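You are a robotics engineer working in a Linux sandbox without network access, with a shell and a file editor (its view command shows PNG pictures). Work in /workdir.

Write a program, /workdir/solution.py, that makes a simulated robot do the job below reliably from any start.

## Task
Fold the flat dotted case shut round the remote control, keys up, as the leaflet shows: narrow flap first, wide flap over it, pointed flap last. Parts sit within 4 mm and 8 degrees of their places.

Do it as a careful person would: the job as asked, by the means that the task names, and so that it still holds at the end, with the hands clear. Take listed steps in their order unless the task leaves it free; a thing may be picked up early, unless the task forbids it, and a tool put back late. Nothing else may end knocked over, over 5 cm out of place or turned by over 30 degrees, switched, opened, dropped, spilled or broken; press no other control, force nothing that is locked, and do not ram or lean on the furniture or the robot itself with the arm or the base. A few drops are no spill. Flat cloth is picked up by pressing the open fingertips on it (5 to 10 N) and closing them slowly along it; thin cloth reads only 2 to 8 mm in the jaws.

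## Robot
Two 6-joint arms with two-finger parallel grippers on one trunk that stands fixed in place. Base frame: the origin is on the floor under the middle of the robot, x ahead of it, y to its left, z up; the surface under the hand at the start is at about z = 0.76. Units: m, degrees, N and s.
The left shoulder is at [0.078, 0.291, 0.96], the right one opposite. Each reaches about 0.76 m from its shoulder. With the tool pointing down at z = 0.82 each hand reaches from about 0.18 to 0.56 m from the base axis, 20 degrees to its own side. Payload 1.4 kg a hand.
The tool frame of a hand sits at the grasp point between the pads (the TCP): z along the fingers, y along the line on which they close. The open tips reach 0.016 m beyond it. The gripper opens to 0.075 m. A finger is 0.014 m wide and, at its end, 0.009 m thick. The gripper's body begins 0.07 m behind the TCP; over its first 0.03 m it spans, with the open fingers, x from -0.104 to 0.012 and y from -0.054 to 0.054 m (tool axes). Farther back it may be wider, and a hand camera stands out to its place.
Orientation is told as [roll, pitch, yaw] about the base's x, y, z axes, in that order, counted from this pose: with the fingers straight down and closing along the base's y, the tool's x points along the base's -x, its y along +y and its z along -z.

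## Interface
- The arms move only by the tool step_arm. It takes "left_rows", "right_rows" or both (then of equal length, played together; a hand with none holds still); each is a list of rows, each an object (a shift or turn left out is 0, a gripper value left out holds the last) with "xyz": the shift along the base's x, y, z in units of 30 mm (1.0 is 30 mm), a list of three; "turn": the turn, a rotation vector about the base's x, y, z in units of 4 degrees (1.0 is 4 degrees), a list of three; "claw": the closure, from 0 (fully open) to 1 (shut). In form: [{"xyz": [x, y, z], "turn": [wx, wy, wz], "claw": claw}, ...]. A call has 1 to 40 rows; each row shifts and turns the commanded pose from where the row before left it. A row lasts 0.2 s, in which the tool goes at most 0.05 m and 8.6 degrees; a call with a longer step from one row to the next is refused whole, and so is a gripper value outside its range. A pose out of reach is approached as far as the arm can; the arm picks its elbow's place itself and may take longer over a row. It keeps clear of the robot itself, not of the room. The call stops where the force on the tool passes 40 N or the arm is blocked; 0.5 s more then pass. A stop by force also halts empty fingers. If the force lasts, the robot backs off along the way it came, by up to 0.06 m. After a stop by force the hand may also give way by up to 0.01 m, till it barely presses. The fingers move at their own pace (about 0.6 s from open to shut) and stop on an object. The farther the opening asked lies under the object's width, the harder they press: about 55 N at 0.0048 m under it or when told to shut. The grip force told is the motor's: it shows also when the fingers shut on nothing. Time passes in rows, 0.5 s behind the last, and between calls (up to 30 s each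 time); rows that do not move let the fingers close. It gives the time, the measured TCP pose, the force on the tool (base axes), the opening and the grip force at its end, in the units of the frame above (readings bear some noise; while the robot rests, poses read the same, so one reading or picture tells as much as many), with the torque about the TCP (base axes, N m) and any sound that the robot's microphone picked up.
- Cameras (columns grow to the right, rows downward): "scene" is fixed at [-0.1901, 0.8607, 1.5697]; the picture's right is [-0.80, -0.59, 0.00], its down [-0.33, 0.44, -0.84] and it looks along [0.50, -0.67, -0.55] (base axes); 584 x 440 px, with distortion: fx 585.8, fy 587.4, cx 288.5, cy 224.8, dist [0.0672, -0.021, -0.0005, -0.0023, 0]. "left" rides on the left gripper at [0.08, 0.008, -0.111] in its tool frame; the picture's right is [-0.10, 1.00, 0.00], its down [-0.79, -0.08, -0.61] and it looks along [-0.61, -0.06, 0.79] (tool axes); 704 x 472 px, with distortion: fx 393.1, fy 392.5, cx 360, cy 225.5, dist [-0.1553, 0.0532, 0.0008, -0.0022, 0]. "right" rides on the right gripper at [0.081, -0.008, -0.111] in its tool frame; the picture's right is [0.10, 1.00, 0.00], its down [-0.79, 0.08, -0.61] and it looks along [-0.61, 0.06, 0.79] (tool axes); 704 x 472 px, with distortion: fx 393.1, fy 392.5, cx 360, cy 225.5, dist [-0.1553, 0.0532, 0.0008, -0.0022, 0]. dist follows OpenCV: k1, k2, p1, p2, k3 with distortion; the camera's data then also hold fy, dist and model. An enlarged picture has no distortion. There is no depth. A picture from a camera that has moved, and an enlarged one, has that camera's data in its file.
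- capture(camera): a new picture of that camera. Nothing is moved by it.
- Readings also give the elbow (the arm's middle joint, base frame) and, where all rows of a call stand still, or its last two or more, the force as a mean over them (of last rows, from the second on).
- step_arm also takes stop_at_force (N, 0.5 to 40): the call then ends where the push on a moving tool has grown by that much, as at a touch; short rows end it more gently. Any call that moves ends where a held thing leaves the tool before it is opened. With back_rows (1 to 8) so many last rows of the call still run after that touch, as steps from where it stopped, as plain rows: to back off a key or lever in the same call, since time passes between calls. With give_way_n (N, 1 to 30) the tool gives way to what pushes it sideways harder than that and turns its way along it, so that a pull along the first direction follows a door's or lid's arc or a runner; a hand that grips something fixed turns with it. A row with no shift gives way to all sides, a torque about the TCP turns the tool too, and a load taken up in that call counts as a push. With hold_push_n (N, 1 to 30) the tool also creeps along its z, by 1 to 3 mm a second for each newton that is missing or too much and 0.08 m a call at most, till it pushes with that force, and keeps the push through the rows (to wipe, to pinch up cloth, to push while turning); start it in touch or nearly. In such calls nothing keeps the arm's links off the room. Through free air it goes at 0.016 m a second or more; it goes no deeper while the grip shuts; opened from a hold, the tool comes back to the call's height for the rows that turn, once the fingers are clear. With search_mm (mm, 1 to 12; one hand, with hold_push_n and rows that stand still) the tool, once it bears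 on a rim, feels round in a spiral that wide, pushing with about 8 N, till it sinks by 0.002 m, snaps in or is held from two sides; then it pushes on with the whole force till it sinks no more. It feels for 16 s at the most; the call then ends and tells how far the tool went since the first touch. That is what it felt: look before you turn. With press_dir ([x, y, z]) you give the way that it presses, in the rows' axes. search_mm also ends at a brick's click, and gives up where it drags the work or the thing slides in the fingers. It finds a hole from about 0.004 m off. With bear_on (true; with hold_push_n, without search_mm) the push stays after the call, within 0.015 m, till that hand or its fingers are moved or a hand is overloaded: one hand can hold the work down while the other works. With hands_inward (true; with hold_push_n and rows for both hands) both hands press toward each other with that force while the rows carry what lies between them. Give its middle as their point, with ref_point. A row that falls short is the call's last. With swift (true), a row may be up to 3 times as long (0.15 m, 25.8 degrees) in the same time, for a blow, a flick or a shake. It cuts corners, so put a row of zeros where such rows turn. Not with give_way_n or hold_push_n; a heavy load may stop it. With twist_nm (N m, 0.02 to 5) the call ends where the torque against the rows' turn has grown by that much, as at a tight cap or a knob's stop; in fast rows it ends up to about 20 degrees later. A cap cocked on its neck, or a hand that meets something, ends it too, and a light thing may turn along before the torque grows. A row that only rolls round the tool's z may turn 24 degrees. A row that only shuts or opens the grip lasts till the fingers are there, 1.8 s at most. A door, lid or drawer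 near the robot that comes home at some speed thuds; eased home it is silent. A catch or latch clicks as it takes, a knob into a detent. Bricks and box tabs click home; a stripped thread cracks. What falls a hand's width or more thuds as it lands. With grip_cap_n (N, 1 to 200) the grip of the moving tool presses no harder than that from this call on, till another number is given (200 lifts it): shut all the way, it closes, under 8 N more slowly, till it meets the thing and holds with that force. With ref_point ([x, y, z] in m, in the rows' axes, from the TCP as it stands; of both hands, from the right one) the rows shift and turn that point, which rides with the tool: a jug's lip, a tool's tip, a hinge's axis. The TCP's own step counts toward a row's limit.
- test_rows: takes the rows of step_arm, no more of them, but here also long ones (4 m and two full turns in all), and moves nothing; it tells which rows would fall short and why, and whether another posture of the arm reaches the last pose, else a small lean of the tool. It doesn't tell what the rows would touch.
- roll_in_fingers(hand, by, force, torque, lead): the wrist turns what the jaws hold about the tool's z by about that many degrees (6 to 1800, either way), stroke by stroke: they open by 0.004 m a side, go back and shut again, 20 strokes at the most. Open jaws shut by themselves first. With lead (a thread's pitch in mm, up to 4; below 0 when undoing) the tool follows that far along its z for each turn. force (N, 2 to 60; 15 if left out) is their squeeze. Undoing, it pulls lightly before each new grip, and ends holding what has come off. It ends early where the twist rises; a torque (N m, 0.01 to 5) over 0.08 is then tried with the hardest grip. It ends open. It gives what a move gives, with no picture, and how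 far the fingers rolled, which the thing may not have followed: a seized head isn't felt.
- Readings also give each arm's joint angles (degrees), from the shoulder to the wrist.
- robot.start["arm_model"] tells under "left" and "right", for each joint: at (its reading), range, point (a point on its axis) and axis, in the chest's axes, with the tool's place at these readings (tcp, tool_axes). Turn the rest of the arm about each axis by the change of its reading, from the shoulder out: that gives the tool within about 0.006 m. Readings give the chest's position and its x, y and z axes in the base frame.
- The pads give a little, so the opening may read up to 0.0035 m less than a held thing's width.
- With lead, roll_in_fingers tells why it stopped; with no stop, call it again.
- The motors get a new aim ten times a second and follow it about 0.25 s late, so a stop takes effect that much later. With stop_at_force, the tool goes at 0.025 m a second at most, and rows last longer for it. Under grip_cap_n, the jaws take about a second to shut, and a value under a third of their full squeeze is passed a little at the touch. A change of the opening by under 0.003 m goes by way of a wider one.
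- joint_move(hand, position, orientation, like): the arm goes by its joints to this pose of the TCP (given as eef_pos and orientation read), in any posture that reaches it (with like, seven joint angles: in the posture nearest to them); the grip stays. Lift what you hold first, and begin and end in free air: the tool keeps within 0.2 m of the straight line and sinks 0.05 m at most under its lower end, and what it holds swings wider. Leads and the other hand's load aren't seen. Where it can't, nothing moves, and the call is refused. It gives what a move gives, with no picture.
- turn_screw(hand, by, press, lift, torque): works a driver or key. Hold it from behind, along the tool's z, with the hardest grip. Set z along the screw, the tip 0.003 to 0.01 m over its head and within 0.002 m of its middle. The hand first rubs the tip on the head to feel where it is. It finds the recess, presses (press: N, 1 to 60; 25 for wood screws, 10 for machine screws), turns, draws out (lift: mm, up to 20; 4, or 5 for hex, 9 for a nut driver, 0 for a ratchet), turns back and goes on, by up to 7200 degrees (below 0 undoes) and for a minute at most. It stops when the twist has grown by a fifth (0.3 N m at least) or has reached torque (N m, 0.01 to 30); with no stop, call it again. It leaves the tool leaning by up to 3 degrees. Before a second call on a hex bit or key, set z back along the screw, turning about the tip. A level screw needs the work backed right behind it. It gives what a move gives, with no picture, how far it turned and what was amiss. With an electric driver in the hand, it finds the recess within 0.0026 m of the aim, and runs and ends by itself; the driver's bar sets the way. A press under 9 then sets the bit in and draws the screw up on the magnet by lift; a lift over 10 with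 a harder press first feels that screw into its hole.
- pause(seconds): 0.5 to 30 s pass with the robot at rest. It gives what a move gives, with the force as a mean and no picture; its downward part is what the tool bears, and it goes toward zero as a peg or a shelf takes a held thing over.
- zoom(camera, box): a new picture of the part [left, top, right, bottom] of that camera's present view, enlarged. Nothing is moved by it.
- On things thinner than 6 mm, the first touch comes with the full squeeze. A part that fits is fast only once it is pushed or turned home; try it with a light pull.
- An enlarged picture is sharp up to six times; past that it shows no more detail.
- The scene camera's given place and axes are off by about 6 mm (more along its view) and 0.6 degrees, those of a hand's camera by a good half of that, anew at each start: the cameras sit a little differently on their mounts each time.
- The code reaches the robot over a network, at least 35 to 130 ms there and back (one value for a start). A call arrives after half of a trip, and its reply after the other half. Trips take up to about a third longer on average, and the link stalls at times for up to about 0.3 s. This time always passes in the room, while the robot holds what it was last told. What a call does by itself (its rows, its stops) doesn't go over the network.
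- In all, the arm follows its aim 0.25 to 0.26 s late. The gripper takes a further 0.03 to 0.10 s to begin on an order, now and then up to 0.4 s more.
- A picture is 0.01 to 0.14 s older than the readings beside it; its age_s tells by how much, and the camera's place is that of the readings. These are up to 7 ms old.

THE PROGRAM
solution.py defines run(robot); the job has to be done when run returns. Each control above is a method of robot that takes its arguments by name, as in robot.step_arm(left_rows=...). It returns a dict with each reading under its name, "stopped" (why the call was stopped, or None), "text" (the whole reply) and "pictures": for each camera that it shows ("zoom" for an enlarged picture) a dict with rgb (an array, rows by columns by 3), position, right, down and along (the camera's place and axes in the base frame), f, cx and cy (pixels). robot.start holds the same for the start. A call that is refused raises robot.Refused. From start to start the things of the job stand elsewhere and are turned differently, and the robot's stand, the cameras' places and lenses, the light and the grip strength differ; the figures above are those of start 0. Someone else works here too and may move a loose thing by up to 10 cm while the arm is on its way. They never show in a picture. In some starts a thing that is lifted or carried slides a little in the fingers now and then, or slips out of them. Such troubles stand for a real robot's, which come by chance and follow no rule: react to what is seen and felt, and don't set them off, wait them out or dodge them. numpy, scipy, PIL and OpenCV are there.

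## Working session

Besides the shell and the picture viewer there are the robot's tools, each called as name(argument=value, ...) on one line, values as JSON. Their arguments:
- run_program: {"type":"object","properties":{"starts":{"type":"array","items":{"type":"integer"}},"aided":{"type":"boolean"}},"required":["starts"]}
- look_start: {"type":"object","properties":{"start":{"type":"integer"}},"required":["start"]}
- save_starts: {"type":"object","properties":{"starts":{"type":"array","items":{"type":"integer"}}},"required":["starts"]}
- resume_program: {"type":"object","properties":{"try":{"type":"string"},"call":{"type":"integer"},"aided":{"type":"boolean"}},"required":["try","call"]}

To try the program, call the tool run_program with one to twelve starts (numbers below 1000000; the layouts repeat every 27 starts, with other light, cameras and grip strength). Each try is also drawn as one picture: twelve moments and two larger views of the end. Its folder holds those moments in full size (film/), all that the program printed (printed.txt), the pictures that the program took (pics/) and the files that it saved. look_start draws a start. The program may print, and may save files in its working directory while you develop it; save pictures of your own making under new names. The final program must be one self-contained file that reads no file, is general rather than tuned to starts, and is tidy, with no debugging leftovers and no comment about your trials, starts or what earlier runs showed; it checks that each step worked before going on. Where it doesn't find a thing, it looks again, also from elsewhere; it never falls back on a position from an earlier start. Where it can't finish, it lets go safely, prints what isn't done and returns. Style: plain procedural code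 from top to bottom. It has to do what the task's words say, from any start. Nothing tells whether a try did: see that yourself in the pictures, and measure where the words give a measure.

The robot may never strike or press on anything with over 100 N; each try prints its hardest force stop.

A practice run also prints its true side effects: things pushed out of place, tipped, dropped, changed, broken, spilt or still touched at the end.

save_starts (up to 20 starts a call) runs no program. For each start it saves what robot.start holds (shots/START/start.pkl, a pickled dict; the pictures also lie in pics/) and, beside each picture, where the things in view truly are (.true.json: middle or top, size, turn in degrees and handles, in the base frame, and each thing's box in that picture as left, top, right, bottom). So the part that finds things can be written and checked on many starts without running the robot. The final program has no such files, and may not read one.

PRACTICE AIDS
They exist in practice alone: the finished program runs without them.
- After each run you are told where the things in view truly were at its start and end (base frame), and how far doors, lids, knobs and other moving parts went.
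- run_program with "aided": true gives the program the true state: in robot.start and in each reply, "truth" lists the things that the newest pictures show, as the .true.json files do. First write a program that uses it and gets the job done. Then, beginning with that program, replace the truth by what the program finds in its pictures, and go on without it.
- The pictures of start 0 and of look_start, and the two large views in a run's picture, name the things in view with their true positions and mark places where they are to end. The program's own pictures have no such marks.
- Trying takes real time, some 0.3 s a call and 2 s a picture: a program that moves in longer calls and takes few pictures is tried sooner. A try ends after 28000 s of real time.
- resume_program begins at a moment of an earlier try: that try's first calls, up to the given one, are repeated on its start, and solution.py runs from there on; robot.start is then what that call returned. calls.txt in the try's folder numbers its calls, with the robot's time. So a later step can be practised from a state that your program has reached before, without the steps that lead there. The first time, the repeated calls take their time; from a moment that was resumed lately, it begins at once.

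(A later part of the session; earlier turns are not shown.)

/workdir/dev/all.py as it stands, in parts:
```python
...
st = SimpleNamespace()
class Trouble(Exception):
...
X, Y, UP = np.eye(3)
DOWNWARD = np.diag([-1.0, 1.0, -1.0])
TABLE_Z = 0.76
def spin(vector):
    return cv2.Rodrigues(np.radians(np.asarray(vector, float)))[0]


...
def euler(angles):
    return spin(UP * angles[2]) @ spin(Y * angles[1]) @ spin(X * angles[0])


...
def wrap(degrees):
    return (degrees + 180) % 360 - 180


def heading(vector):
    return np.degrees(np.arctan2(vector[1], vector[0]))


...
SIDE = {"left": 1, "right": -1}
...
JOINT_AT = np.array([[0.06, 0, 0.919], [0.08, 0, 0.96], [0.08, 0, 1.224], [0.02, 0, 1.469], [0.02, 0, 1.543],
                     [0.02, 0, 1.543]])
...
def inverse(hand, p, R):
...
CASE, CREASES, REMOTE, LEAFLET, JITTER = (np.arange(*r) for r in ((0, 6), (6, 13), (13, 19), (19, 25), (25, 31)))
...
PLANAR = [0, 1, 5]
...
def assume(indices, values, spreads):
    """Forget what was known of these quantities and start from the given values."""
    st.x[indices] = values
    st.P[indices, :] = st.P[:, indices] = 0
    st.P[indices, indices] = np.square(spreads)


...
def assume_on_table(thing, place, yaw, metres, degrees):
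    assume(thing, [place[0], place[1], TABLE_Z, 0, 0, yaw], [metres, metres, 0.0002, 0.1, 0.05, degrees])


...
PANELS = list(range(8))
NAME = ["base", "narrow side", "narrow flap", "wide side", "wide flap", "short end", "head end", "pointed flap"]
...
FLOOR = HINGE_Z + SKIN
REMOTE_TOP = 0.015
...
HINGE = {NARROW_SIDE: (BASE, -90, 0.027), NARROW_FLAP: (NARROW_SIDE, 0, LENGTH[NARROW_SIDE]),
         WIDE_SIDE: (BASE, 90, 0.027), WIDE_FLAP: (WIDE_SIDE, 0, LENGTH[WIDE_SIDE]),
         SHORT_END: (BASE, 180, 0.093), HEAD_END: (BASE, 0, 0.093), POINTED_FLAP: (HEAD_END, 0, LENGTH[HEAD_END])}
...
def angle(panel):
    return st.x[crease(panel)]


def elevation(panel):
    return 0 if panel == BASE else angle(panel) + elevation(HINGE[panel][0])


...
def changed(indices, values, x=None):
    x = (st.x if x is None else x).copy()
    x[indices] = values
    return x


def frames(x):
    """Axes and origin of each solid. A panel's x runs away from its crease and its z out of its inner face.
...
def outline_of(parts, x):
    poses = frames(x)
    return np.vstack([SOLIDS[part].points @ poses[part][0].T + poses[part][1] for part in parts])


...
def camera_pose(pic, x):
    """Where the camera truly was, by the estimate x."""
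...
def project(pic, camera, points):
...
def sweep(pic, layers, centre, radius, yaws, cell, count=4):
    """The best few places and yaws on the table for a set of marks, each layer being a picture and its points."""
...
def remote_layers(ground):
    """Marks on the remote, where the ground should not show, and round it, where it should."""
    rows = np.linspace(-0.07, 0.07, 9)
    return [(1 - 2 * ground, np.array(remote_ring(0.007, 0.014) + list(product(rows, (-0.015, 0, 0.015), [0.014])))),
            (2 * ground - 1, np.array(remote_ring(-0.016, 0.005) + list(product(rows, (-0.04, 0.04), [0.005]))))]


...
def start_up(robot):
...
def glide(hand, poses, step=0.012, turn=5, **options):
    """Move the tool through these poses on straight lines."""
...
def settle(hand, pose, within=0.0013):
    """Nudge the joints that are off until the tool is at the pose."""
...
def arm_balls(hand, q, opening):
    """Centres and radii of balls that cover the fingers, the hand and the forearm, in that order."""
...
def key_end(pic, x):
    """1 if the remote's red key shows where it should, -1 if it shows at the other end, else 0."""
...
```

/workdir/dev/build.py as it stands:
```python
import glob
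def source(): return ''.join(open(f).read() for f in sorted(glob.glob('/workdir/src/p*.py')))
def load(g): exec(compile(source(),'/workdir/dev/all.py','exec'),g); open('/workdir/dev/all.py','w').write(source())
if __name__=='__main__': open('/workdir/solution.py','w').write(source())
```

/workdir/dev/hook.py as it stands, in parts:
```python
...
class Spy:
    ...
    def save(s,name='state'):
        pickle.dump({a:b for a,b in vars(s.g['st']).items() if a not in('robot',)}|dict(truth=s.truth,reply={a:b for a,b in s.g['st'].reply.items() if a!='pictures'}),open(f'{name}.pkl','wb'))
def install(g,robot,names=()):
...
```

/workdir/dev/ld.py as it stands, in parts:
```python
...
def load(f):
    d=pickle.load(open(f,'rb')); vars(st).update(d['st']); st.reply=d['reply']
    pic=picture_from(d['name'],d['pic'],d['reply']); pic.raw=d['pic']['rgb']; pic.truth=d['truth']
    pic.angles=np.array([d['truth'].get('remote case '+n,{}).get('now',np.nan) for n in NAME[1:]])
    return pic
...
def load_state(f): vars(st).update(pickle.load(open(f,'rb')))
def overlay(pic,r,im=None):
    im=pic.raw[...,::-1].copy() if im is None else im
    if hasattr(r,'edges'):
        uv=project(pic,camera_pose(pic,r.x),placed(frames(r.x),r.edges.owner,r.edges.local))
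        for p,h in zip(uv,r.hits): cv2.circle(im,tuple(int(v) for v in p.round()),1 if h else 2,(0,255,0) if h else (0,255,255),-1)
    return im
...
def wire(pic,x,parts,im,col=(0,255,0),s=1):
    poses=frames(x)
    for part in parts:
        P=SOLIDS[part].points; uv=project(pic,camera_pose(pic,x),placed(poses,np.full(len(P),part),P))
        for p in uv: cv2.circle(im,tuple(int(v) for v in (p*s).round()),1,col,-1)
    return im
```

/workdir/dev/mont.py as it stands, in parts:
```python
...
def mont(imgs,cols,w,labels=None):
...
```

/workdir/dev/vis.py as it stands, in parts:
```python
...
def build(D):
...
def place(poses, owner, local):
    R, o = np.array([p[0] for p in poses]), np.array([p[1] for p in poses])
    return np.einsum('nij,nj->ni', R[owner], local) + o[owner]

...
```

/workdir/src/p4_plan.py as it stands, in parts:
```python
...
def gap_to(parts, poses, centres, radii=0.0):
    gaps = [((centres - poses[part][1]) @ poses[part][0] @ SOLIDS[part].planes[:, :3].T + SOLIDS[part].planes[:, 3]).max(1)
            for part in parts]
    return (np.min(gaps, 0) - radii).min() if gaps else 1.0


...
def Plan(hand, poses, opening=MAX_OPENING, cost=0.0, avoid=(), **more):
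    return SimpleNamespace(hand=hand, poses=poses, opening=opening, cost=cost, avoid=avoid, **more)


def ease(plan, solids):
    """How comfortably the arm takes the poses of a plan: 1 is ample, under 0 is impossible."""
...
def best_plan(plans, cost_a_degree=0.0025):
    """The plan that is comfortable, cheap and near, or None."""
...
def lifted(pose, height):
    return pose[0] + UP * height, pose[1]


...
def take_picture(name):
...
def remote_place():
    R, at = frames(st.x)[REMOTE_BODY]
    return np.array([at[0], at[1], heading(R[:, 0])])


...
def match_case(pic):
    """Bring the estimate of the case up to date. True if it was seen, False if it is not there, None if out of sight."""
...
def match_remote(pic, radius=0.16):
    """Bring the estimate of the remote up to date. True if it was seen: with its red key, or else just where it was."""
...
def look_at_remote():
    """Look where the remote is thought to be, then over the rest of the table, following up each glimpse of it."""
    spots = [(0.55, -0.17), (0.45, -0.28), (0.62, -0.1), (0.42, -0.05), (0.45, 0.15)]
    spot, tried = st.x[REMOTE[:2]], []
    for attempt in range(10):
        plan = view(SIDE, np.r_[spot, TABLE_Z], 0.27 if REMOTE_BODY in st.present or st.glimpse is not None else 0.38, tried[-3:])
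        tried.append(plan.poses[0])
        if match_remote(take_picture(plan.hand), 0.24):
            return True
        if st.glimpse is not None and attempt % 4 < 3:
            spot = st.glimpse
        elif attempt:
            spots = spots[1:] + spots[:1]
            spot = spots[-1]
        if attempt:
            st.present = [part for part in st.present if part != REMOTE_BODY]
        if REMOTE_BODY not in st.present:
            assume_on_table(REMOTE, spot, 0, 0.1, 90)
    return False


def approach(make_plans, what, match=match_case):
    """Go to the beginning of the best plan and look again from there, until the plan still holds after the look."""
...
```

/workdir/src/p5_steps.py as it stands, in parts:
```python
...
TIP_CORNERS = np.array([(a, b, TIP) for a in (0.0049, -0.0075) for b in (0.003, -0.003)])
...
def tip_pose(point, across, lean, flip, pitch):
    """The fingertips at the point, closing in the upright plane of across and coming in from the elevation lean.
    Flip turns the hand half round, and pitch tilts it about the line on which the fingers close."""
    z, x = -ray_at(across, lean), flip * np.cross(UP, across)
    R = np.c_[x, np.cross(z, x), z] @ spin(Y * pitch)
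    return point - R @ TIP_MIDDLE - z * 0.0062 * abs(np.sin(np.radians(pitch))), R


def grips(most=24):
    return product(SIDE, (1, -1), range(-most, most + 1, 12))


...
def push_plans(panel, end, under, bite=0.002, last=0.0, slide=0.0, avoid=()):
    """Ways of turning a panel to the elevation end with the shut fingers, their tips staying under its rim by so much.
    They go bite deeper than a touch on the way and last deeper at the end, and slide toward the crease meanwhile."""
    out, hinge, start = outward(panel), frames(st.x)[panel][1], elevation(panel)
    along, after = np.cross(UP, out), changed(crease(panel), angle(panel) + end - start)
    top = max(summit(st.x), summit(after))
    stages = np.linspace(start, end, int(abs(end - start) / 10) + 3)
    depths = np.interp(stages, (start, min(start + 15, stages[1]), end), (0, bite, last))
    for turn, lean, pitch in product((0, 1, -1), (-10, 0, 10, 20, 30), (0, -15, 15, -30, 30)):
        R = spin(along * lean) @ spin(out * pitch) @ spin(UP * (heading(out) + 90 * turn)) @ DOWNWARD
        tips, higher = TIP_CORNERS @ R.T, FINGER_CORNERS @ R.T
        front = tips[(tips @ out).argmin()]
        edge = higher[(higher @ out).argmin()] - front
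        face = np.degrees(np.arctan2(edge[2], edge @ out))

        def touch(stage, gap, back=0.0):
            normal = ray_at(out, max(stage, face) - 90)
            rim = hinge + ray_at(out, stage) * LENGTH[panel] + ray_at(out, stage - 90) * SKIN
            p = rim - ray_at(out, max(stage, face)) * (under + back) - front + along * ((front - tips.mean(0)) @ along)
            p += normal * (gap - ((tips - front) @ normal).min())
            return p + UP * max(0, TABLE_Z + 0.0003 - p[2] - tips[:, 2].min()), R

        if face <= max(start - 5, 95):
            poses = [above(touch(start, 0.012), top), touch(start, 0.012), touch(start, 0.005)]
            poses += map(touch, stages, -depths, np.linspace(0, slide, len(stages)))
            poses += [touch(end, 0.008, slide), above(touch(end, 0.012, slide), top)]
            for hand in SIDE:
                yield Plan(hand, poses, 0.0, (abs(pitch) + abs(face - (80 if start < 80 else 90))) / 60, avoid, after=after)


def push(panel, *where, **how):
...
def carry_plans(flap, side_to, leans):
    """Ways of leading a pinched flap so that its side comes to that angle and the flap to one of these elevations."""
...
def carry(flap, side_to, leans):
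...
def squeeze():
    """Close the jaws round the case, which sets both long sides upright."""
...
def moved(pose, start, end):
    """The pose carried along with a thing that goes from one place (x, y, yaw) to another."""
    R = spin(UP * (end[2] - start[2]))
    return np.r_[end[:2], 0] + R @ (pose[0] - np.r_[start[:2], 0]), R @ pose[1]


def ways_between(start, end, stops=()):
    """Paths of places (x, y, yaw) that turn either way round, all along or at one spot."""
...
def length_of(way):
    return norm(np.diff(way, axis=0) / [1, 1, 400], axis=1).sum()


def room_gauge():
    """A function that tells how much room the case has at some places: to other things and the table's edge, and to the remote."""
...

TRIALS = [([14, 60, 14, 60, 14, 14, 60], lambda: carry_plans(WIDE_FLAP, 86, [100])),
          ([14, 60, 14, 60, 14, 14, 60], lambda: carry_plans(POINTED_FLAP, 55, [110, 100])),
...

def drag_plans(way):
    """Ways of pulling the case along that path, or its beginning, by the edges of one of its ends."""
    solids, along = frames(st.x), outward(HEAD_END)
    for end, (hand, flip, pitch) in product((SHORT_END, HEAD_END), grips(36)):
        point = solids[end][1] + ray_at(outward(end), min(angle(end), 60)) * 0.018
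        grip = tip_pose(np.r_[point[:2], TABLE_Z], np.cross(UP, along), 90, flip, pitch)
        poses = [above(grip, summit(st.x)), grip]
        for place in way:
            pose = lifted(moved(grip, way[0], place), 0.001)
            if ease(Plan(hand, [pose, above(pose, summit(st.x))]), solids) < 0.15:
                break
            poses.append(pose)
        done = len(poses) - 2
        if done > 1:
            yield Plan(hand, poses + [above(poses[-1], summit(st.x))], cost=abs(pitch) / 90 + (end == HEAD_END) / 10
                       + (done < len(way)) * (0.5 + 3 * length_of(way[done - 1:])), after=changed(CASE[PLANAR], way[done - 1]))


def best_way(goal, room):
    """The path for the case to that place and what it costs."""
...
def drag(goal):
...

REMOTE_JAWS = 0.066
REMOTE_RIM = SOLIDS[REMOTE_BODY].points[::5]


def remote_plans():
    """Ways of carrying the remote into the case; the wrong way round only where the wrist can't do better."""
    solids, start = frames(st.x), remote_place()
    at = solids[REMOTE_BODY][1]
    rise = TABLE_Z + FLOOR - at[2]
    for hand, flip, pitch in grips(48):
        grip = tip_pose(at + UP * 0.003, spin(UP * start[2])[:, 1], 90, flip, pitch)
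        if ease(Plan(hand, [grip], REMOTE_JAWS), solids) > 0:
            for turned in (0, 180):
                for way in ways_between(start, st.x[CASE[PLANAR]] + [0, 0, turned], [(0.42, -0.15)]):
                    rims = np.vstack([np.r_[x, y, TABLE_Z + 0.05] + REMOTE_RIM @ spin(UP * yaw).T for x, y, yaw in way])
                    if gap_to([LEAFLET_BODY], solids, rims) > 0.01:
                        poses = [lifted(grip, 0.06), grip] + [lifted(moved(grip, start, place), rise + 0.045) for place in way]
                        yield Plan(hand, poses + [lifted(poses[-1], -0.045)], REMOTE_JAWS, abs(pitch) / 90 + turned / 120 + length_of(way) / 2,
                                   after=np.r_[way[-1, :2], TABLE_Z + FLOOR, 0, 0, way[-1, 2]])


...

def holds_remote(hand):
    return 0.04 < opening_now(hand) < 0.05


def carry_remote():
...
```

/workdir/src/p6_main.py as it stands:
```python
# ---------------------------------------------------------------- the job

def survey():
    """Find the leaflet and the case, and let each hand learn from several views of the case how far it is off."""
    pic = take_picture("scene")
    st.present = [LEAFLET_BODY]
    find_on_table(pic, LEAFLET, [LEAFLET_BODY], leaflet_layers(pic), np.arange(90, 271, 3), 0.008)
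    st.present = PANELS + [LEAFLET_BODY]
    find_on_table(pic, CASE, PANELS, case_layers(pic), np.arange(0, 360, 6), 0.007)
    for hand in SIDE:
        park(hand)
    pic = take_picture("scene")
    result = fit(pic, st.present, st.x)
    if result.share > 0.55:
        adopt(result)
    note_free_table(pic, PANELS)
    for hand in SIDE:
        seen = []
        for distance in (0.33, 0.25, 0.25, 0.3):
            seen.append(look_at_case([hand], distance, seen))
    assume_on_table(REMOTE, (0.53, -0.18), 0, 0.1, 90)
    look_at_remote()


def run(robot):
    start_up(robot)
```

```bash
cd /workdir; python3 - <<'E'
p='src/p5_steps.py'; s=open(p).read()
s=s.replace('''    for turn, lean, pitch in product((0, 1, -1), (-10''','''    for turn, lean, pitch in product((1, -1) if panel == POINTED_FLAP else (0, 1, -1), (-10''')
a=s.index('TRIALS = ['); b=s.index('def drag_plans')
s=s[:a]+s[b:]
a=s.index('def remote_plans'); b=s.index('def holds_remote')
s=s[:a]+'''def remote_grips():
    solids = frames(st.x)
    for hand, flip, pitch in grips(48):
        grip = tip_pose(solids[REMOTE_BODY][1] + UP * 0.003, spin(UP * remote_place()[2])[:, 1], 90, flip, pitch)
        plan = Plan(hand, [lifted(grip, 0.06), grip], REMOTE_JAWS, abs(pitch) / 90)
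        if ease(plan, solids) > 0.2:
            yield plan


def remote_plans():
    """Ways of carrying the remote into the case; the wrong way round only where the wrist can't do better."""
    solids, start = frames(st.x), remote_place()
    rise = TABLE_Z + FLOOR + 0.045 - solids[REMOTE_BODY][1][2]
    for grip, turned in product(remote_grips(), (0, 180)):
        for way in ways_between(start, st.x[CASE[PLANAR]] + [0, 0, turned], [HANDY]):
            rims = np.vstack([np.r_[x, y, TABLE_Z + 0.05] + REMOTE_RIM @ spin(UP * yaw).T for x, y, yaw in way])
            if gap_to([LEAFLET_BODY], solids, rims) > 0.01:
                poses = grip.poses + [lifted(moved(grip.poses[1], start, place), rise) for place in way]
                yield Plan(grip.hand, poses + [lifted(poses[-1], -0.045)], REMOTE_JAWS, grip.cost + turned / 120 + length_of(way) / 2,
                           turned=turned, after=np.r_[way[-1, :2], TABLE_Z + FLOOR, 0, 0, way[-1, 2]])


def rake_plans():
    """Ways of drawing the remote nearer with the shut fingertips on the end that has no keys."""
    solids = frames(st.x)
    spot = solids[REMOTE_BODY][1] + solids[REMOTE_BODY][0] @ [0.058, 0, REMOTE_TOP]
    for hand, way, lean, turn in product(SIDE, range(0, 360, 20), (0, 15, 30, 45), (0, 90, -90)):
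        radial, pull = heading(spot - JOINT_AT[0] - Y * 0.3 * SIDE[hand]), spin(UP * way)[:, 0] * 0.08
        R = euler([0, -lean, radial]) @ spin(UP * turn) @ DOWNWARD
        tips = TIP_CORNERS @ R.T
        start = spot - np.r_[tips.mean(0)[:2], tips[:, 2].min()]
        steps = [UP * 0.05, UP * 0.006, -UP * 0.006, pull - UP * 0.006, pull + UP * 0.05]
        crowding = max(0, 0.04 - gap_to(PANELS, solids, np.array([spot + pull])))
        yield Plan(hand, [(start + step, R) for step in steps], 0.0, lean / 150 + 8 * norm((spot + pull)[:2] - HANDY) + 20 * crowding,
                   after=remote_place() + pull * 0.6)


def rake():
    plan = approach(rake_plans, "draw the remote nearer", match_remote)
    glide(plan.hand, plan.poses[:2], step=0.008)
    settle(plan.hand, plan.poses[1])
    glide(plan.hand, plan.poses[2:4], step=0.005, free=False)
    glide(plan.hand, plan.poses[4:])
    assume_on_table(REMOTE, plan.after, plan.after[2], 0.03, 30)


'''+s[b:]
s=s.replace('''REMOTE_JAWS = 0.066
''','''REMOTE_JAWS = 0.066
HANDY = (0.43, -0.17)
''')
s+='''# ---------------------------------------------------------------- choosing where to work

TRIALS = [([14, 60, 14, 60, 14, 14, 60], lambda: carry_plans(POINTED_FLAP, 55, [110, 100])),
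          ([14, 60, 14, 60, 14, 14, 60], lambda: carry_plans(WIDE_FLAP, 86, [100])),
          ([14, 60, 14, 60, 14, 14, 60], lambda: carry_plans(NARROW_FLAP, 55, [110, 100])),
          ([90, 90, 90, 20, 14, 14, 14], lambda: carry_plans(WIDE_FLAP, 90, [148, 136, 124]))]


def plan_in(state, make_plans):
    known, st.x = st.x, state
    plan = best_plan(make_plans(), cost_a_degree=0)
    st.x = known
    return plan


def awkwardness(place):
    """How hard the most demanding moves would be with the case at this place."""
    state, worst = changed(CASE[PLANAR], place), 0
    for creases, make_plans in TRIALS:
        plan = plan_in(changed(CREASES, creases, state), make_plans)
        if not plan:
            return 99
        worst = max(worst, 1 - plan.worth)
    plan = None if st.remote_in else plan_in(state, remote_plans)
    if st.remote_in or plan and not plan.turned:
        return worst
    again = plan_in(changed(REMOTE, np.r_[place[:2], TABLE_Z + FLOOR, 0, 0, place[2] + 180], state), remote_plans)
    return worst + (0.3 if again and not again.turned else 3)


def choose_place():
    """A free place where the case lies lengthwise for one arm and crosswise for the other, and that it can be pulled to."""
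    room, places = room_gauge(), []
    for x, y, hand, turn in product((0.37, 0.395, 0.42), np.arange(-0.18, 0.19, 0.02), SIDE, (-12, 0, 12, 168, 180, 192)):
        yaw = heading([x - 0.06, y - 0.3 * SIDE[hand]]) + turn
        places.append([x, y, yaw] - spin(UP * yaw)[:, 0] * 0.05)
    things, remote = room(np.array(places))
    crowding = 30 * np.maximum(0, 0.015 - things) + 20 * np.maximum(0, 0.03 - remote)
    costs = [(crowding[k] + best_way(places[k], room)[0] / 2, k) for k in np.argsort(crowding, kind="stable")
             if crowding[k] < max(np.sort(crowding)[60], 0.05)]
    best = (9, None)
    for cost, k in sorted(costs):
        if cost + 0.45 < best[0]:
            best = min(best, (cost + awkwardness(places[k]), k), key=lambda pair: pair[0])
    if best[1] is None:
        raise Trouble("there is no free place to work at")
    return places[best[1]]


'''
open(p,'w').write(s)
p='src/p4_plan.py'; s=open(p).read()
s=s.replace('''        if match_remote(take_picture(plan.hand), 0.24):
''','''        pic = take_picture(plan.hand)
        match_case(pic)
        if match_remote(pic, 0.24):
''')
open(p,'w').write(s)
p='src/p6_main.py'; s=open(p).read()
s=s[:s.index('def run(robot)')]+'''def tries(count, failure):
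    yield from range(count)
    raise Trouble(failure)


def find_remote():
    if not look_at_remote():
        raise Trouble("the remote is not to be seen with its keys up")


def bring_remote_in_reach():
    for _ in tries(5, "the remote stays out of reach"):
        if REMOTE_BODY not in st.present or any(remote_grips()):
            return
        rake()
        find_remote()


def place_case():
    goal = choose_place()
    for _ in tries(7, "the case can't be pulled to where the hands reach all round it"):
        if norm(st.x[CASE[:2]] - goal[:2]) < 0.012 and abs(wrap(st.x[CASE[5]] - goal[2])) < 5:
            return
        drag(goal)


def lay_remote():
    for _ in tries(9, "the remote does not get to its place in the case"):
        find_remote()
        off = st.x[REMOTE] - st.x[CASE]
        off[5] = wrap(off[5])
        if (abs(np.r_[off[:3] @ euler(st.x[CASE[3:]]) - UP * FLOOR, off[5]]) < [0.0028, 0.0022, 0.003, 1.8]).all():
            st.remote_in = True
            assume(REMOTE, [off[0], off[1], FLOOR, 0, 0, off[5]], [0.001, 0.001, 0.0002, 0.1, 0.1, 0.5])
            return
        bring_remote_in_reach()
        carry_remote()


def raise_halfway(flap):
    """Lift the flap and lead it up until its side can be pushed."""
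    side = HINGE[flap][0]
    for _ in tries(7, "the %s does not stay up" % NAME[side]):
        if elevation(flap) < 58:
            push(flap, 74, 0.012)
        elif angle(side) < 38 or elevation(flap) < 88:
            carry(flap, 55, [110, 100])
        else:
            return


def raise_wide_side():
    """Stand the wide side up with its flap held open for the narrow one."""
    for _ in tries(9, "the wide side does not stand with its flap open"):
        if elevation(WIDE_FLAP) < 58:
            push(WIDE_FLAP, 72, 0.012)
        elif not 50 < angle(WIDE_SIDE) < 96 or angle(WIDE_FLAP) > 28:
            carry(WIDE_FLAP, 86, [100])
        elif angle(WIDE_SIDE) < 84:
            push(WIDE_SIDE, 88, 0.005, bite=0.0)
        else:
            return


def stand(panel, aim, enough):
    for attempt in tries(5, "the %s does not stand" % NAME[panel]):
        if angle(panel) >= enough:
            return
        push(panel, aim + 1.5 * attempt, 0.005, bite=0.002 * (angle(panel) < 40))


def lay_down(flap, last, avoid=()):
    for attempt in tries(5, "the %s does not lie flat" % NAME[flap]):
        if min(angle(flap) + 90, elevation(flap) + 3) > 176 or elevation(flap) > 178:
            return
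        push(flap, min(angle(HINGE[flap][0]), 90) + 90, 0.02 if flap == POINTED_FLAP else 0.012, last=last + 0.0005 * attempt,
             slide=0.004, avoid=avoid)


def fold():
    raise_halfway(NARROW_FLAP)
    raise_wide_side()
    stand(NARROW_SIDE, 88, 84)
    lay_down(NARROW_FLAP, 0.0, [WIDE_FLAP])
    if elevation(WIDE_FLAP) < 120:
        carry(WIDE_FLAP, angle(WIDE_SIDE), [148, 136, 124])
    lay_down(WIDE_FLAP, 0.001)
    squeeze()
    lay_down(WIDE_FLAP, 0.001)
    stand(SHORT_END, 94, 86)
    raise_halfway(POINTED_FLAP)
    stand(HEAD_END, 93, 86)
    lay_down(POINTED_FLAP, 0.002)


def run(robot):
    start_up(robot)
    survey()
    bring_remote_in_reach()
    place_case()
    lay_remote()
    fold()
'''
open(p,'w').write(s)
E
cat > solution.py <<'E'
import sys; sys.path.insert(0,'/workdir/dev')
import build,hook,traceback; build.load(globals())
real_run=run
def run(robot):
    spy=hook.install(globals(),robot,['look_at_remote','rake','drag','carry_remote','push','carry','squeeze','choose_place']); spy.verbose=1
    try:
        real_run(spy)
    except Exception: spy.log(traceback.format_exc())
    spy.save()
E
cat > /tmp/c.py <<'E'
exec(open('/workdir/dev/ld.py').read())
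import time
load_state('runs/024_start1/state.pkl'); st.glimpse=None
pic=load('runs/024_start1/p031.pkl'); match_remote(pic,0.24)
t0=time.time(); g=choose_place(); print(g*[1000,1000,1],awkwardness(g),time.time()-t0)
c,w=best_way(g,room_gauge()); print(c,w*[1000,1000,1]); p=best_plan(drag_plans(w)); print(p.hand,p.cost,p.ease,len(p.poses),time.time()-t0)
im=np.dstack([st.free*120]*3).astype(np.uint8); im=cv2.resize(im,None,fx=6,fy=6,interpolation=0)
for x,parts,col in((st.x,PANELS+[8,9],(0,255,0)),(changed(CASE[PLANAR],g),PANELS,(0,0,255))):
    for P in outline_of(parts,x): cv2.circle(im,(int((P[1]+.605)*600),int((P[0]-.095)*600)),1,col,-1)
cv2.imwrite('/tmp/m.png',im[::-1,::-1])
E
python3 /tmp/c.py
```

```text
[456.4  74.3 223.4] 0.4 3.5177359580993652
0.10992606797724119 [[545.3 138.8 221.2]
 [523.  122.7 221.7]
 [500.8 106.5 222.3]
 [478.6  90.4 222.8]
 [456.4  74.3 223.4]]
left 0.32085515551084 1 8 3.7256929874420166
```

run_program(starts=[1,0], aided=true)

```text
start 1: the program ran to its end; ended at 97 s after 38 calls; force stops 0; side effects: none; picture: runs/025_start1/film.png
truly, at the start (base frame, m): red dotted remote case middle [0.548, 0.14, 0.762], turned -139.0 degrees; remote control middle [0.474, -0.167, 0.769], turned -139.0 degrees; remote case pointed flap middle [0.439, 0.044, 0.78], turned to 14.0 degrees (shut 90.0, open 0.0); remote case head end middle [0.467, 0.068, 0.765], turned to 13.5 degrees (shut 90.0, open 0.0); yellow striped lining middle [0.101, -0.362, 0.78]; pressing board middle [0.101, -0.356, 0.768], turned -135.0 degrees; red dotted remote cover middle [0.361, -0.501, 0.831]; remote case narrow flap middle [0.503, 0.192, 0.777], turned to 13.9 degrees (shut 90.0, open 0.0); remote case wide flap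 middle [0.6, 0.081, 0.78], turned to 13.9 degrees (shut 90.0, open 0.0); remote case wide side middle [0.575, 0.11, 0.765], turned to 12.7 degrees (shut 90.0, open 0.0); remote case narrow side middle [0.523, 0.169, 0.764], turned to 13.1 degrees (shut 90.0, open 0.0); leaflet middle [0.706, -0.004, 0.893], turned -137.0 degrees
truly, at the end (base frame, m): red dotted remote case middle [0.47, 0.081, 0.762], turned -135.0 degrees; remote control middle [0.474, -0.167, 0.769], turned -139.0 degrees; remote case pointed flap middle [0.366, -0.023, 0.775], turned to 13.7 degrees (shut 90.0, open 0.0); remote case head end middle [0.393, 0.005, 0.764], turned to 7.8 degrees (shut 90.0, open 0.0); remote case wide flap middle [0.527, 0.024, 0.774], turned to 13.5 degrees (shut 90.0, open 0.0); remote case wide side middle [0.499, 0.052, 0.763], turned to 6.5 degrees (shut 90.0, open 0.0); remote case narrow side middle [0.443, 0.108, 0.764], turned to 12.1 degrees (shut 90.0, open 0.0); leaflet middle [0.706, -0.004, 0.893], turned -137.0 degrees; remote case narrow flap middle [0.421, 0.131, 0.776], turned to 13.7 degrees (shut 90.0, open 0.0); finished green remote cover middle [0.715, -0.34, 0.765]; red dotted remote cover middle [0.361, -0.501, 0.831]; presser foot middle [0.334, -0.531, 0.896], slid to 0.0022 (shut 0.0, open 0.011); remote case short end middle [0.546, 0.156, 0.765], turned to 14.0 degrees (shut 90.0, open 0.0); yellow striped lining middle [0.101, -0.362, 0.78]; pressing board middle [0.101, -0.356, 0.768], turned -135.0 degrees
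truly, parts that move: remote case pointed flap turns from 90 (shut) to 0 (open) degrees: 14 at the start, 13.7 to 14 on the way, 13.7 at the end; remote case head end turns from 90 (shut) to 0 (open) degrees: 13.5 at the start, 7.8 to 13.5 on the way, 7.8 at the end; remote case narrow flap turns from 90 (shut) to 0 (open) degrees: 13.9 at the start, 13.7 to 13.9 on the way, 13.7 at the end; remote case wide flap turns from 90 (shut) to 0 (open) degrees: 13.9 at the start, 13.5 to 13.9 on the way, 13.5 at the end; remote case wide side turns from 90 (shut) to 0 (open) degrees: 12.7 at the start, 6.5 to 12.7 on the way, 6.5 at the end; remote case narrow side turns from 90 (shut) to 0 (open) degrees: 13.1 at the start, 12.1 to 13.1 on the way, 12.1 at the end; sewing machine turns from 0 (shut) to 48 (open) degrees: -0 at the start, -0 to -0 on the way, -0 at the end; bed latch turns from 0 (shut) to 90 (open) degrees: 0 at the start, 0 to 0 on the way, 0 at the end

start 0: the program ran to its end; ended at 100 s after 37 calls; force stops 0; side effects: none; picture: runs/025_start0/film.png
truly, at the start (base frame, m): red dotted remote case middle [0.418, 0.068, 0.762], turned 90.0 degrees; remote control middle [0.658, -0.079, 0.769], turned 167.0 degrees; remote case wide flap middle [0.34, 0.068, 0.78], turned to 13.9 degrees (shut 90.0, open 0.0); remote case wide side middle [0.378, 0.068, 0.765], turned to 12.7 degrees (shut 90.0, open 0.0); remote case pointed flap middle [0.417, 0.213, 0.78], turned to 14.0 degrees (shut 90.0, open 0.0); remote case head end middle [0.417, 0.176, 0.765], turned to 13.5 degrees (shut 90.0, open 0.0); yellow striped lining middle [0.429, -0.427, 0.78]; pressing board middle [0.424, -0.423, 0.768], turned -89.0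 degrees; remote case narrow side middle [0.457, 0.068, 0.764], turned to 13.1 degrees (shut 90.0, open 0.0); remote case narrow flap middle [0.488, 0.069, 0.777], turned to 13.9 degrees (shut 90.0, open 0.0); remote case short end middle [0.419, -0.039, 0.765], turned to 14.0 degrees (shut 90.0, open 0.0); leaflet middle [0.605, 0.258, 0.893], turned -88.0 degrees; needle bar middle [0.697, -0.39, 0.955], slid to 0.0 (shut -0.001, open 0.028)
truly, at the end (base frame, m): red dotted remote case middle [0.418, 0.068, 0.762], turned 90.0 degrees; remote control middle [0.658, -0.079, 0.769], turned 167.0 degrees; remote case short end middle [0.419, -0.039, 0.765], turned to 14.0 degrees (shut 90.0, open 0.0); remote case narrow flap middle [0.488, 0.069, 0.777], turned to 13.9 degrees (shut 90.0, open 0.0); remote case narrow side middle [0.457, 0.068, 0.764], turned to 13.1 degrees (shut 90.0, open 0.0); remote case wide side middle [0.378, 0.068, 0.765], turned to 12.7 degrees (shut 90.0, open 0.0); remote case wide flap middle [0.34, 0.068, 0.78], turned to 13.9 degrees (shut 90.0, open 0.0); red dotted remote cover middle [0.709, -0.349, 0.831]; finished green remote cover middle [0.847, 0.015, 0.765]; remote case head end middle [0.417, 0.176, 0.765], turned to 13.5 degrees (shut 90.0, open 0.0); remote case pointed flap middle [0.417, 0.213, 0.78], turned to 14.0 degrees (shut 90.0, open 0.0); leaflet middle [0.605, 0.258, 0.893], turned -88.0 degrees; needle bar middle [0.697, -0.39, 0.955], slid to 0.0 (shut -0.001, open 0.028); foot pressure screw middle [0.714, -0.389, 1.018], turned to 120.0 degrees (shut 0.0, open 240.0); yellow striped lining middle [0.429, -0.427, 0.78]; pressing board middle [0.424, -0.423, 0.768], turned -89.0 degrees
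truly, parts that move: remote case wide flap turns from 90 (shut) to 0 (open) degrees: 13.9 at the start, 13.9 to 13.9 on the way, 13.9 at the end; remote case wide side turns from 90 (shut) to 0 (open) degrees: 12.7 at the start, 12.7 to 12.7 on the way, 12.7 at the end; remote case pointed flap turns from 90 (shut) to 0 (open) degrees: 14 at the start, 14 to 14 on the way, 14 at the end; remote case head end turns from 90 (shut) to 0 (open) degrees: 13.5 at the start, 13.5 to 13.5 on the way, 13.5 at the end; remote case narrow side turns from 90 (shut) to 0 (open) degrees: 13.1 at the start, 13.1 to 13.1 on the way, 13.1 at the end; remote case narrow flap turns from 90 (shut) to 0 (open) degrees: 13.9 at the start, 13.9 to 13.9 on the way, 13.9 at the end; remote case short end turns from 90 (shut) to 0 (open) degrees: 14 at the start, 14 to 14 on the way, 14 at the end; needle bar slides from -1 (shut) to 28 (open) mm: 0 at the start, 0 to 0 on the way, 0 at the end
```

```bash
cd /workdir; tail -n 32 runs/025_start1/log.txt | cut -c1-170; tail -n 40 runs/025_start0/log.txt | cut -c1-170
```

```text
  #30 l 5 T 13 14 12 14 14 11 14 c 550,139,762,-138,t0 r 261,177,1,89,t0 F [-1. -0.  0.] w 56.9
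  #31 l 20 T 12 14 8 14 14 8 14 c 470,81,762,-135,t0 r 173,178,1,86,t0 F [2. 1. 1.] w 56.9
  #32 l 2 T 12 14 6 14 14 8 14 c 470,81,762,-135,t0 r 173,178,1,86,t0 F [ 0. -1.  0.] w 74.6
  #33 l 7 T 12 14 6 14 14 8 14 c 470,81,762,-135,t0 r 173,178,1,86,t0 F [ 0. -0. -0.] w 74.6
  #34 l 5 T 12 14 6 14 14 8 14 c 470,81,762,-135,t0 r 173,178,1,86,t0 F [ 0.  0. -1.] w 74.6
#35 case l True 0.90 n170 mis 0.03 f1 E 13 13 8 13 14 13 15 c 466,80,225 r 172.4,180.0,0.1,-93.3 | T 12 14 6 14 14 8 14 c 470,81,762,-135,t0 r 173,178,1,86,t0
#35 t119 > look_at_remote
  #36 l 17 T 12 14 6 14 14 8 14 c 470,81,762,-135,t0 r 173,178,1,86,t0 F [-0. -1.  0.] w 74.6
  #37 r 11 T 12 14 6 14 14 8 14 c 470,81,762,-135,t0 r 173,178,1,86,t0 F [-2. -0. -1.] w 75.0
#38 case r True 0.88 n129 mis 0.07 f1 E 13 13 8 14 13 8 14 c 466,78,225 r 171.5,179.1,0.1,-93.5 | T 12 14 6 14 14 8 14 c 470,81,762,-135,t0 r 173,178,1,86,t0
#38 remote r True 0.93 n27  f1 E 12 13 8 14 13 8 14 c 466,77,225 r 171.5,178.5,0.1,-93.6 | T 12 14 6 14 14 8 14 c 470,81,762,-135,t0 r 173,178,1,86,t0
#38 t129 > carry_remote
Traceback (most recent call last):
  File "solution.py", line 7, in run
    real_run(spy)
    ~~~~~~~~^^^^^
  File "/workdir/dev/all.py", line 1527, in run
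    lay_remote()
    ~~~~~~~~~~^^
  File "/workdir/dev/all.py", line 1463, in lay_remote
    carry_remote()
    ~~~~~~~~~~~~^^
  File "/workdir/dev/hook.py", line 41, in w
    return f(*a,**k)
  File "/workdir/dev/all.py", line 1318, in carry_remote
    plan = approach(remote_plans, "pick up the remote", match_remote)
  File "/workdir/dev/hook.py", line 60, in approach
    p=ap(mk,what,*(a or (g['match_case'],)))
  File "/workdir/dev/all.py", line 1023, in approach
    raise Trouble("no hand can reach to " + what)
<run_path>.Trouble: no hand can reach to pick up the remote

  #24 r 14 T 13 14 13 14 14 14 14 c 418,68,762,90,t0 r -147,-240,1,-13,t0 F [-2. -1. -0.] w 75.3
#25 case r True 0.97 n29 mis 0.07 f1 E 12 13 13 14 13 13 14 c 429,66,90 | T 13 14 13 14 14 14 14 c 418,68,762,90,t0 r -147,-240,1,-13,t0
#25 remote r False   f7 E 12 13 13 14 13 13 14 c 429,66,90 | T 13 14 13 14 14 14 14 c 418,68,762,90,t0 r -147,-240,1,-13,t0
  #26 r 16 T 13 14 13 14 14 14 14 c 418,68,762,90,t0 r -147,-240,1,-13,t0 F [ 1. -1. -0.] w 75.3
  #27 l 16 T 13 14 13 14 14 14 14 c 418,68,762,90,t0 r -147,-240,1,-13,t0 F [-0.  1. -1.] w 75.1
#28 case l True 1.00 n67 mis 0.07 f1 E 12 13 13 14 13 13 14 c 430,68,90 | T 13 14 13 14 14 14 14 c 418,68,762,90,t0 r -147,-240,1,-13,t0
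#28 remote l False   f7 E 12 13 13 14 13 13 14 c 430,68,90 | T 13 14 13 14 14 14 14 c 418,68,762,90,t0 r -147,-240,1,-13,t0
  #29 l 12 T 13 14 13 14 14 14 14 c 418,68,762,90,t0 r -147,-240,1,-13,t0 F [-2.  0.  0.] w 75.1
#30 case l None  mis 0.67 f1 E 12 13 13 14 13 13 14 c 430,68,90 | T 13 14 13 14 14 14 14 c 418,68,762,90,t0 r -147,-240,1,-13,t0
#30 remote l False   f7 E 12 13 13 14 13 13 14 c 430,68,90 | T 13 14 13 14 14 14 14 c 418,68,762,90,t0 r -147,-240,1,-13,t0
  #31 l 17 T 13 14 13 14 14 14 14 c 418,68,762,90,t0 r -147,-240,1,-13,t0 F [ 0. -1.  0.] w 75.1
  #32 r 15 T 13 14 13 14 14 14 14 c 418,68,762,90,t0 r -147,-240,1,-13,t0 F [-2. -1. -0.] w 75.3
#33 case r None  mis 0.91 f1 E 12 13 13 14 13 13 14 c 430,68,90 | T 13 14 13 14 14 14 14 c 418,68,762,90,t0 r -147,-240,1,-13,t0
#33 remote r False   f7 E 12 13 13 14 13 13 14 c 430,68,90 | T 13 14 13 14 14 14 14 c 418,68,762,90,t0 r -147,-240,1,-13,t0
  #34 r 4 T 13 14 13 14 14 14 14 c 418,68,762,90,t0 r -147,-240,1,-13,t0 F [ 1. -0. -0.] w 75.3
  #35 r 22 T 13 14 13 14 14 14 14 c 418,68,762,90,t0 r -147,-240,1,-13,t0 F [-2. -1. -0.] w 75.3
  #36 r 5 T 13 14 13 14 14 14 14 c 418,68,762,90,t0 r -147,-240,1,-13,t0 F [-2. -1. -0.] w 75.3
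#37 case r None  mis 0.46 f1 E 12 13 13 14 13 13 14 c 430,68,90 | T 13 14 13 14 14 14 14 c 418,68,762,90,t0 r -147,-240,1,-13,t0
#37 remote r True 0.81 n35  f7 E 12 13 13 14 13 13 14 c 430,68,90 r -150.6,-241.7,0.1,-13.3 | T 13 14 13 14 14 14 14 c 418,68,762,90,t0 r -147,-240,1,-13,t0
#37 t138 > rake
Traceback (most recent call last):
  File "solution.py", line 7, in run
    real_run(spy)
    ~~~~~~~~^^^^^
  File "/workdir/dev/all.py", line 1525, in run
    bring_remote_in_reach()
    ~~~~~~~~~~~~~~~~~~~~~^^
  File "/workdir/dev/all.py", line 1441, in bring_remote_in_reach
    rake()
    ~~~~^^
  File "/workdir/dev/hook.py", line 41, in w
    return f(*a,**k)
  File "/workdir/dev/all.py", line 1305, in rake
    plan = approach(rake_plans, "draw the remote nearer", match_remote)
  File "/workdir/dev/hook.py", line 60, in approach
    p=ap(mk,what,*(a or (g['match_case'],)))
  File "/workdir/dev/all.py", line 1023, in approach
    raise Trouble("no hand can reach to " + what)
<run_path>.Trouble: no hand can reach to draw the remote nearer
```

```bash
cd /workdir; wc -l src/*; cat > /tmp/c.py <<'E'
exec(open('/workdir/dev/ld.py').read())
ims=[]
for f in sorted(glob.glob('runs/025_start0/p0[23]*.pkl'))[1:]:
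    pic=load(f); r=match_remote(pic,0.24); print(f,r,st.glimpse)
    ims.append(wire(pic,changed(REMOTE,[.668,-.083,.76,0,0,77]),[8],pic.raw[...,::-1].copy(),(0,255,255)))
cv2.imwrite('/tmp/m.png',mont(ims,3,480))
load_state('runs/025_start0/state.pkl'); solids=frames(st.x)
for p in rake_plans():
    if p.hand=='right' and abs(wrap(heading(p.poses[3][0]-p.poses[2][0])-200))<5:
        q=inverse('right',*p.poses[2]); 
        if q is not None:
            b=arm_balls('right',q,0); print(q.round(),ease(p,solids),gap_to([9],solids,*b),(b[0][:,2]-b[1])[BODY].min()-.76)
        else: print('none')
print(st.x[OFFSET['right']])
E
python3 /tmp/c.py
```

```text
  266 src/p1_model.py
  347 src/p2_vision.py
  116 src/p3_motion.py
  307 src/p4_plan.py
  366 src/p5_steps.py
  126 src/p6_main.py
 1528 total
runs/025_start0/p023.pkl False None
runs/025_start0/p025.pkl False None
runs/025_start0/p028.pkl False None
runs/025_start0/p030.pkl False [ 0.7 -0.3]
runs/025_start0/p033.pkl False [ 0.7 -0.1]
runs/025_start0/p037.pkl True [ 0.7 -0.1]
none
none
none
none
none
none
none
none
none
[24. 81. 26. 28. 90. -0.] -9.0 0.03128265691961987 0.0170849065841433
[ 28.  71.  54.  10.  93. -87.] -0.3452475157086644 0.0035510467433070934 0.03537721525985926
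[19. 71. 54. 10. 87. 87.] -0.34291235698468747 -0.004649429808460809 0.035377215259858596
[ 0.2 -0.1 -0.1 -2.6  1.3  0.1]
```

View /tmp/m.png

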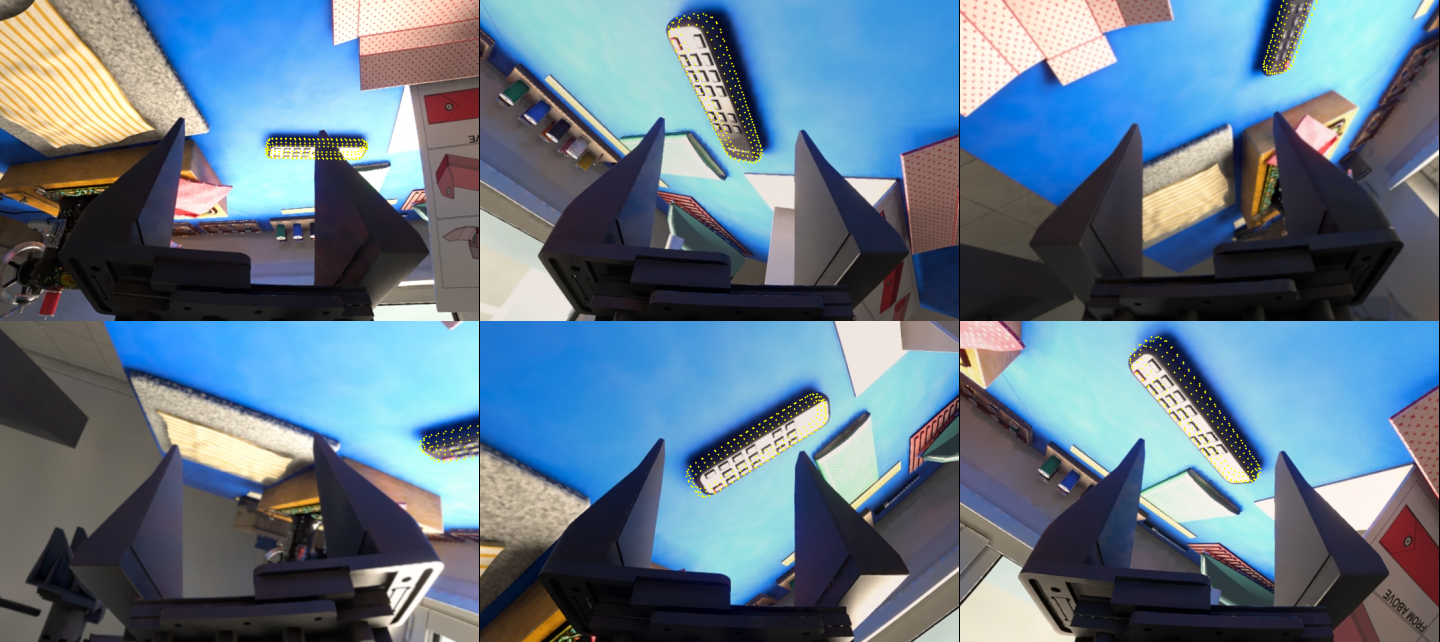

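```bash
cd /workdir; cat > /tmp/c.py <<'E'
exec(open('/workdir/dev/ld.py').read())
ims=[]
for f in ['025','033','037','028']:
    pic=load(f'runs/025_start0/p{f}.pkl'); print(st.x[REMOTE[:2]]*1000,[np.array(p)*[1000,1000,1] for g in(pic.light,pic.blue) for p in sweep(pic, remote_layers(g), st.x[REMOTE], .24, np.arange(0, 180, 4), 0.005, 2)])
    assume_on_table(REMOTE,(.668,-.083),77,.02,8); r=fit(pic,[8],st.x); print(r.share,r.met.sum(),r.x[REMOTE]*[1000,1000,1000,1,1,1],key_end(pic,r.x))
    c=project(pic,camera_pose(pic,r.x),r.x[None,REMOTE[:3]])[0].astype(int).clip(130,[570,340]); ims.append(overlay(pic,r)[c[1]-130:c[1]+130,c[0]-130:c[0]+130])
cv2.imwrite('/tmp/m.png',mont(ims,4,390))
E
python3 /tmp/c.py
```

```text
[669.8 -80.9] [array([859.8, -25.9,  28. ]), array([829.8, -45.9,  36. ]), array([669.8, -85.9,  76. ]), array([679.8,  24.1,  88. ])]
0.5740740740740741 31 [670.7 -83.8 760.    0.    0.   77.5] 1
[ 620. -100.] [array([810., -50.,   8.]), array([800., -80., 160.]), array([670., -80.,  76.]), array([675., -50.,  76.])]
0.7272727272727273 40 [670.1 -77.3 760.   -0.    0.   77. ] 0
[670.1 -77.3] [array([870.1, -92.3,   8. ]), array([830.1, -97.3,   8. ]), array([670.1, -82.3,  76. ]), array([ 665.1, -112.3,   76. ])]
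0.813953488372093 35 [672.7 -81.7 760.    0.    0.   77. ] 1
[ 550. -170.] [array([ 550., -410.,   92.]), array([ 610., -315.,   44.]), array([ 625., -355.,   92.]), array([ 620., -385.,   88.])]
0.71875 23 [661.9 -84.1 760.    0.    0.   77.7] 1
```

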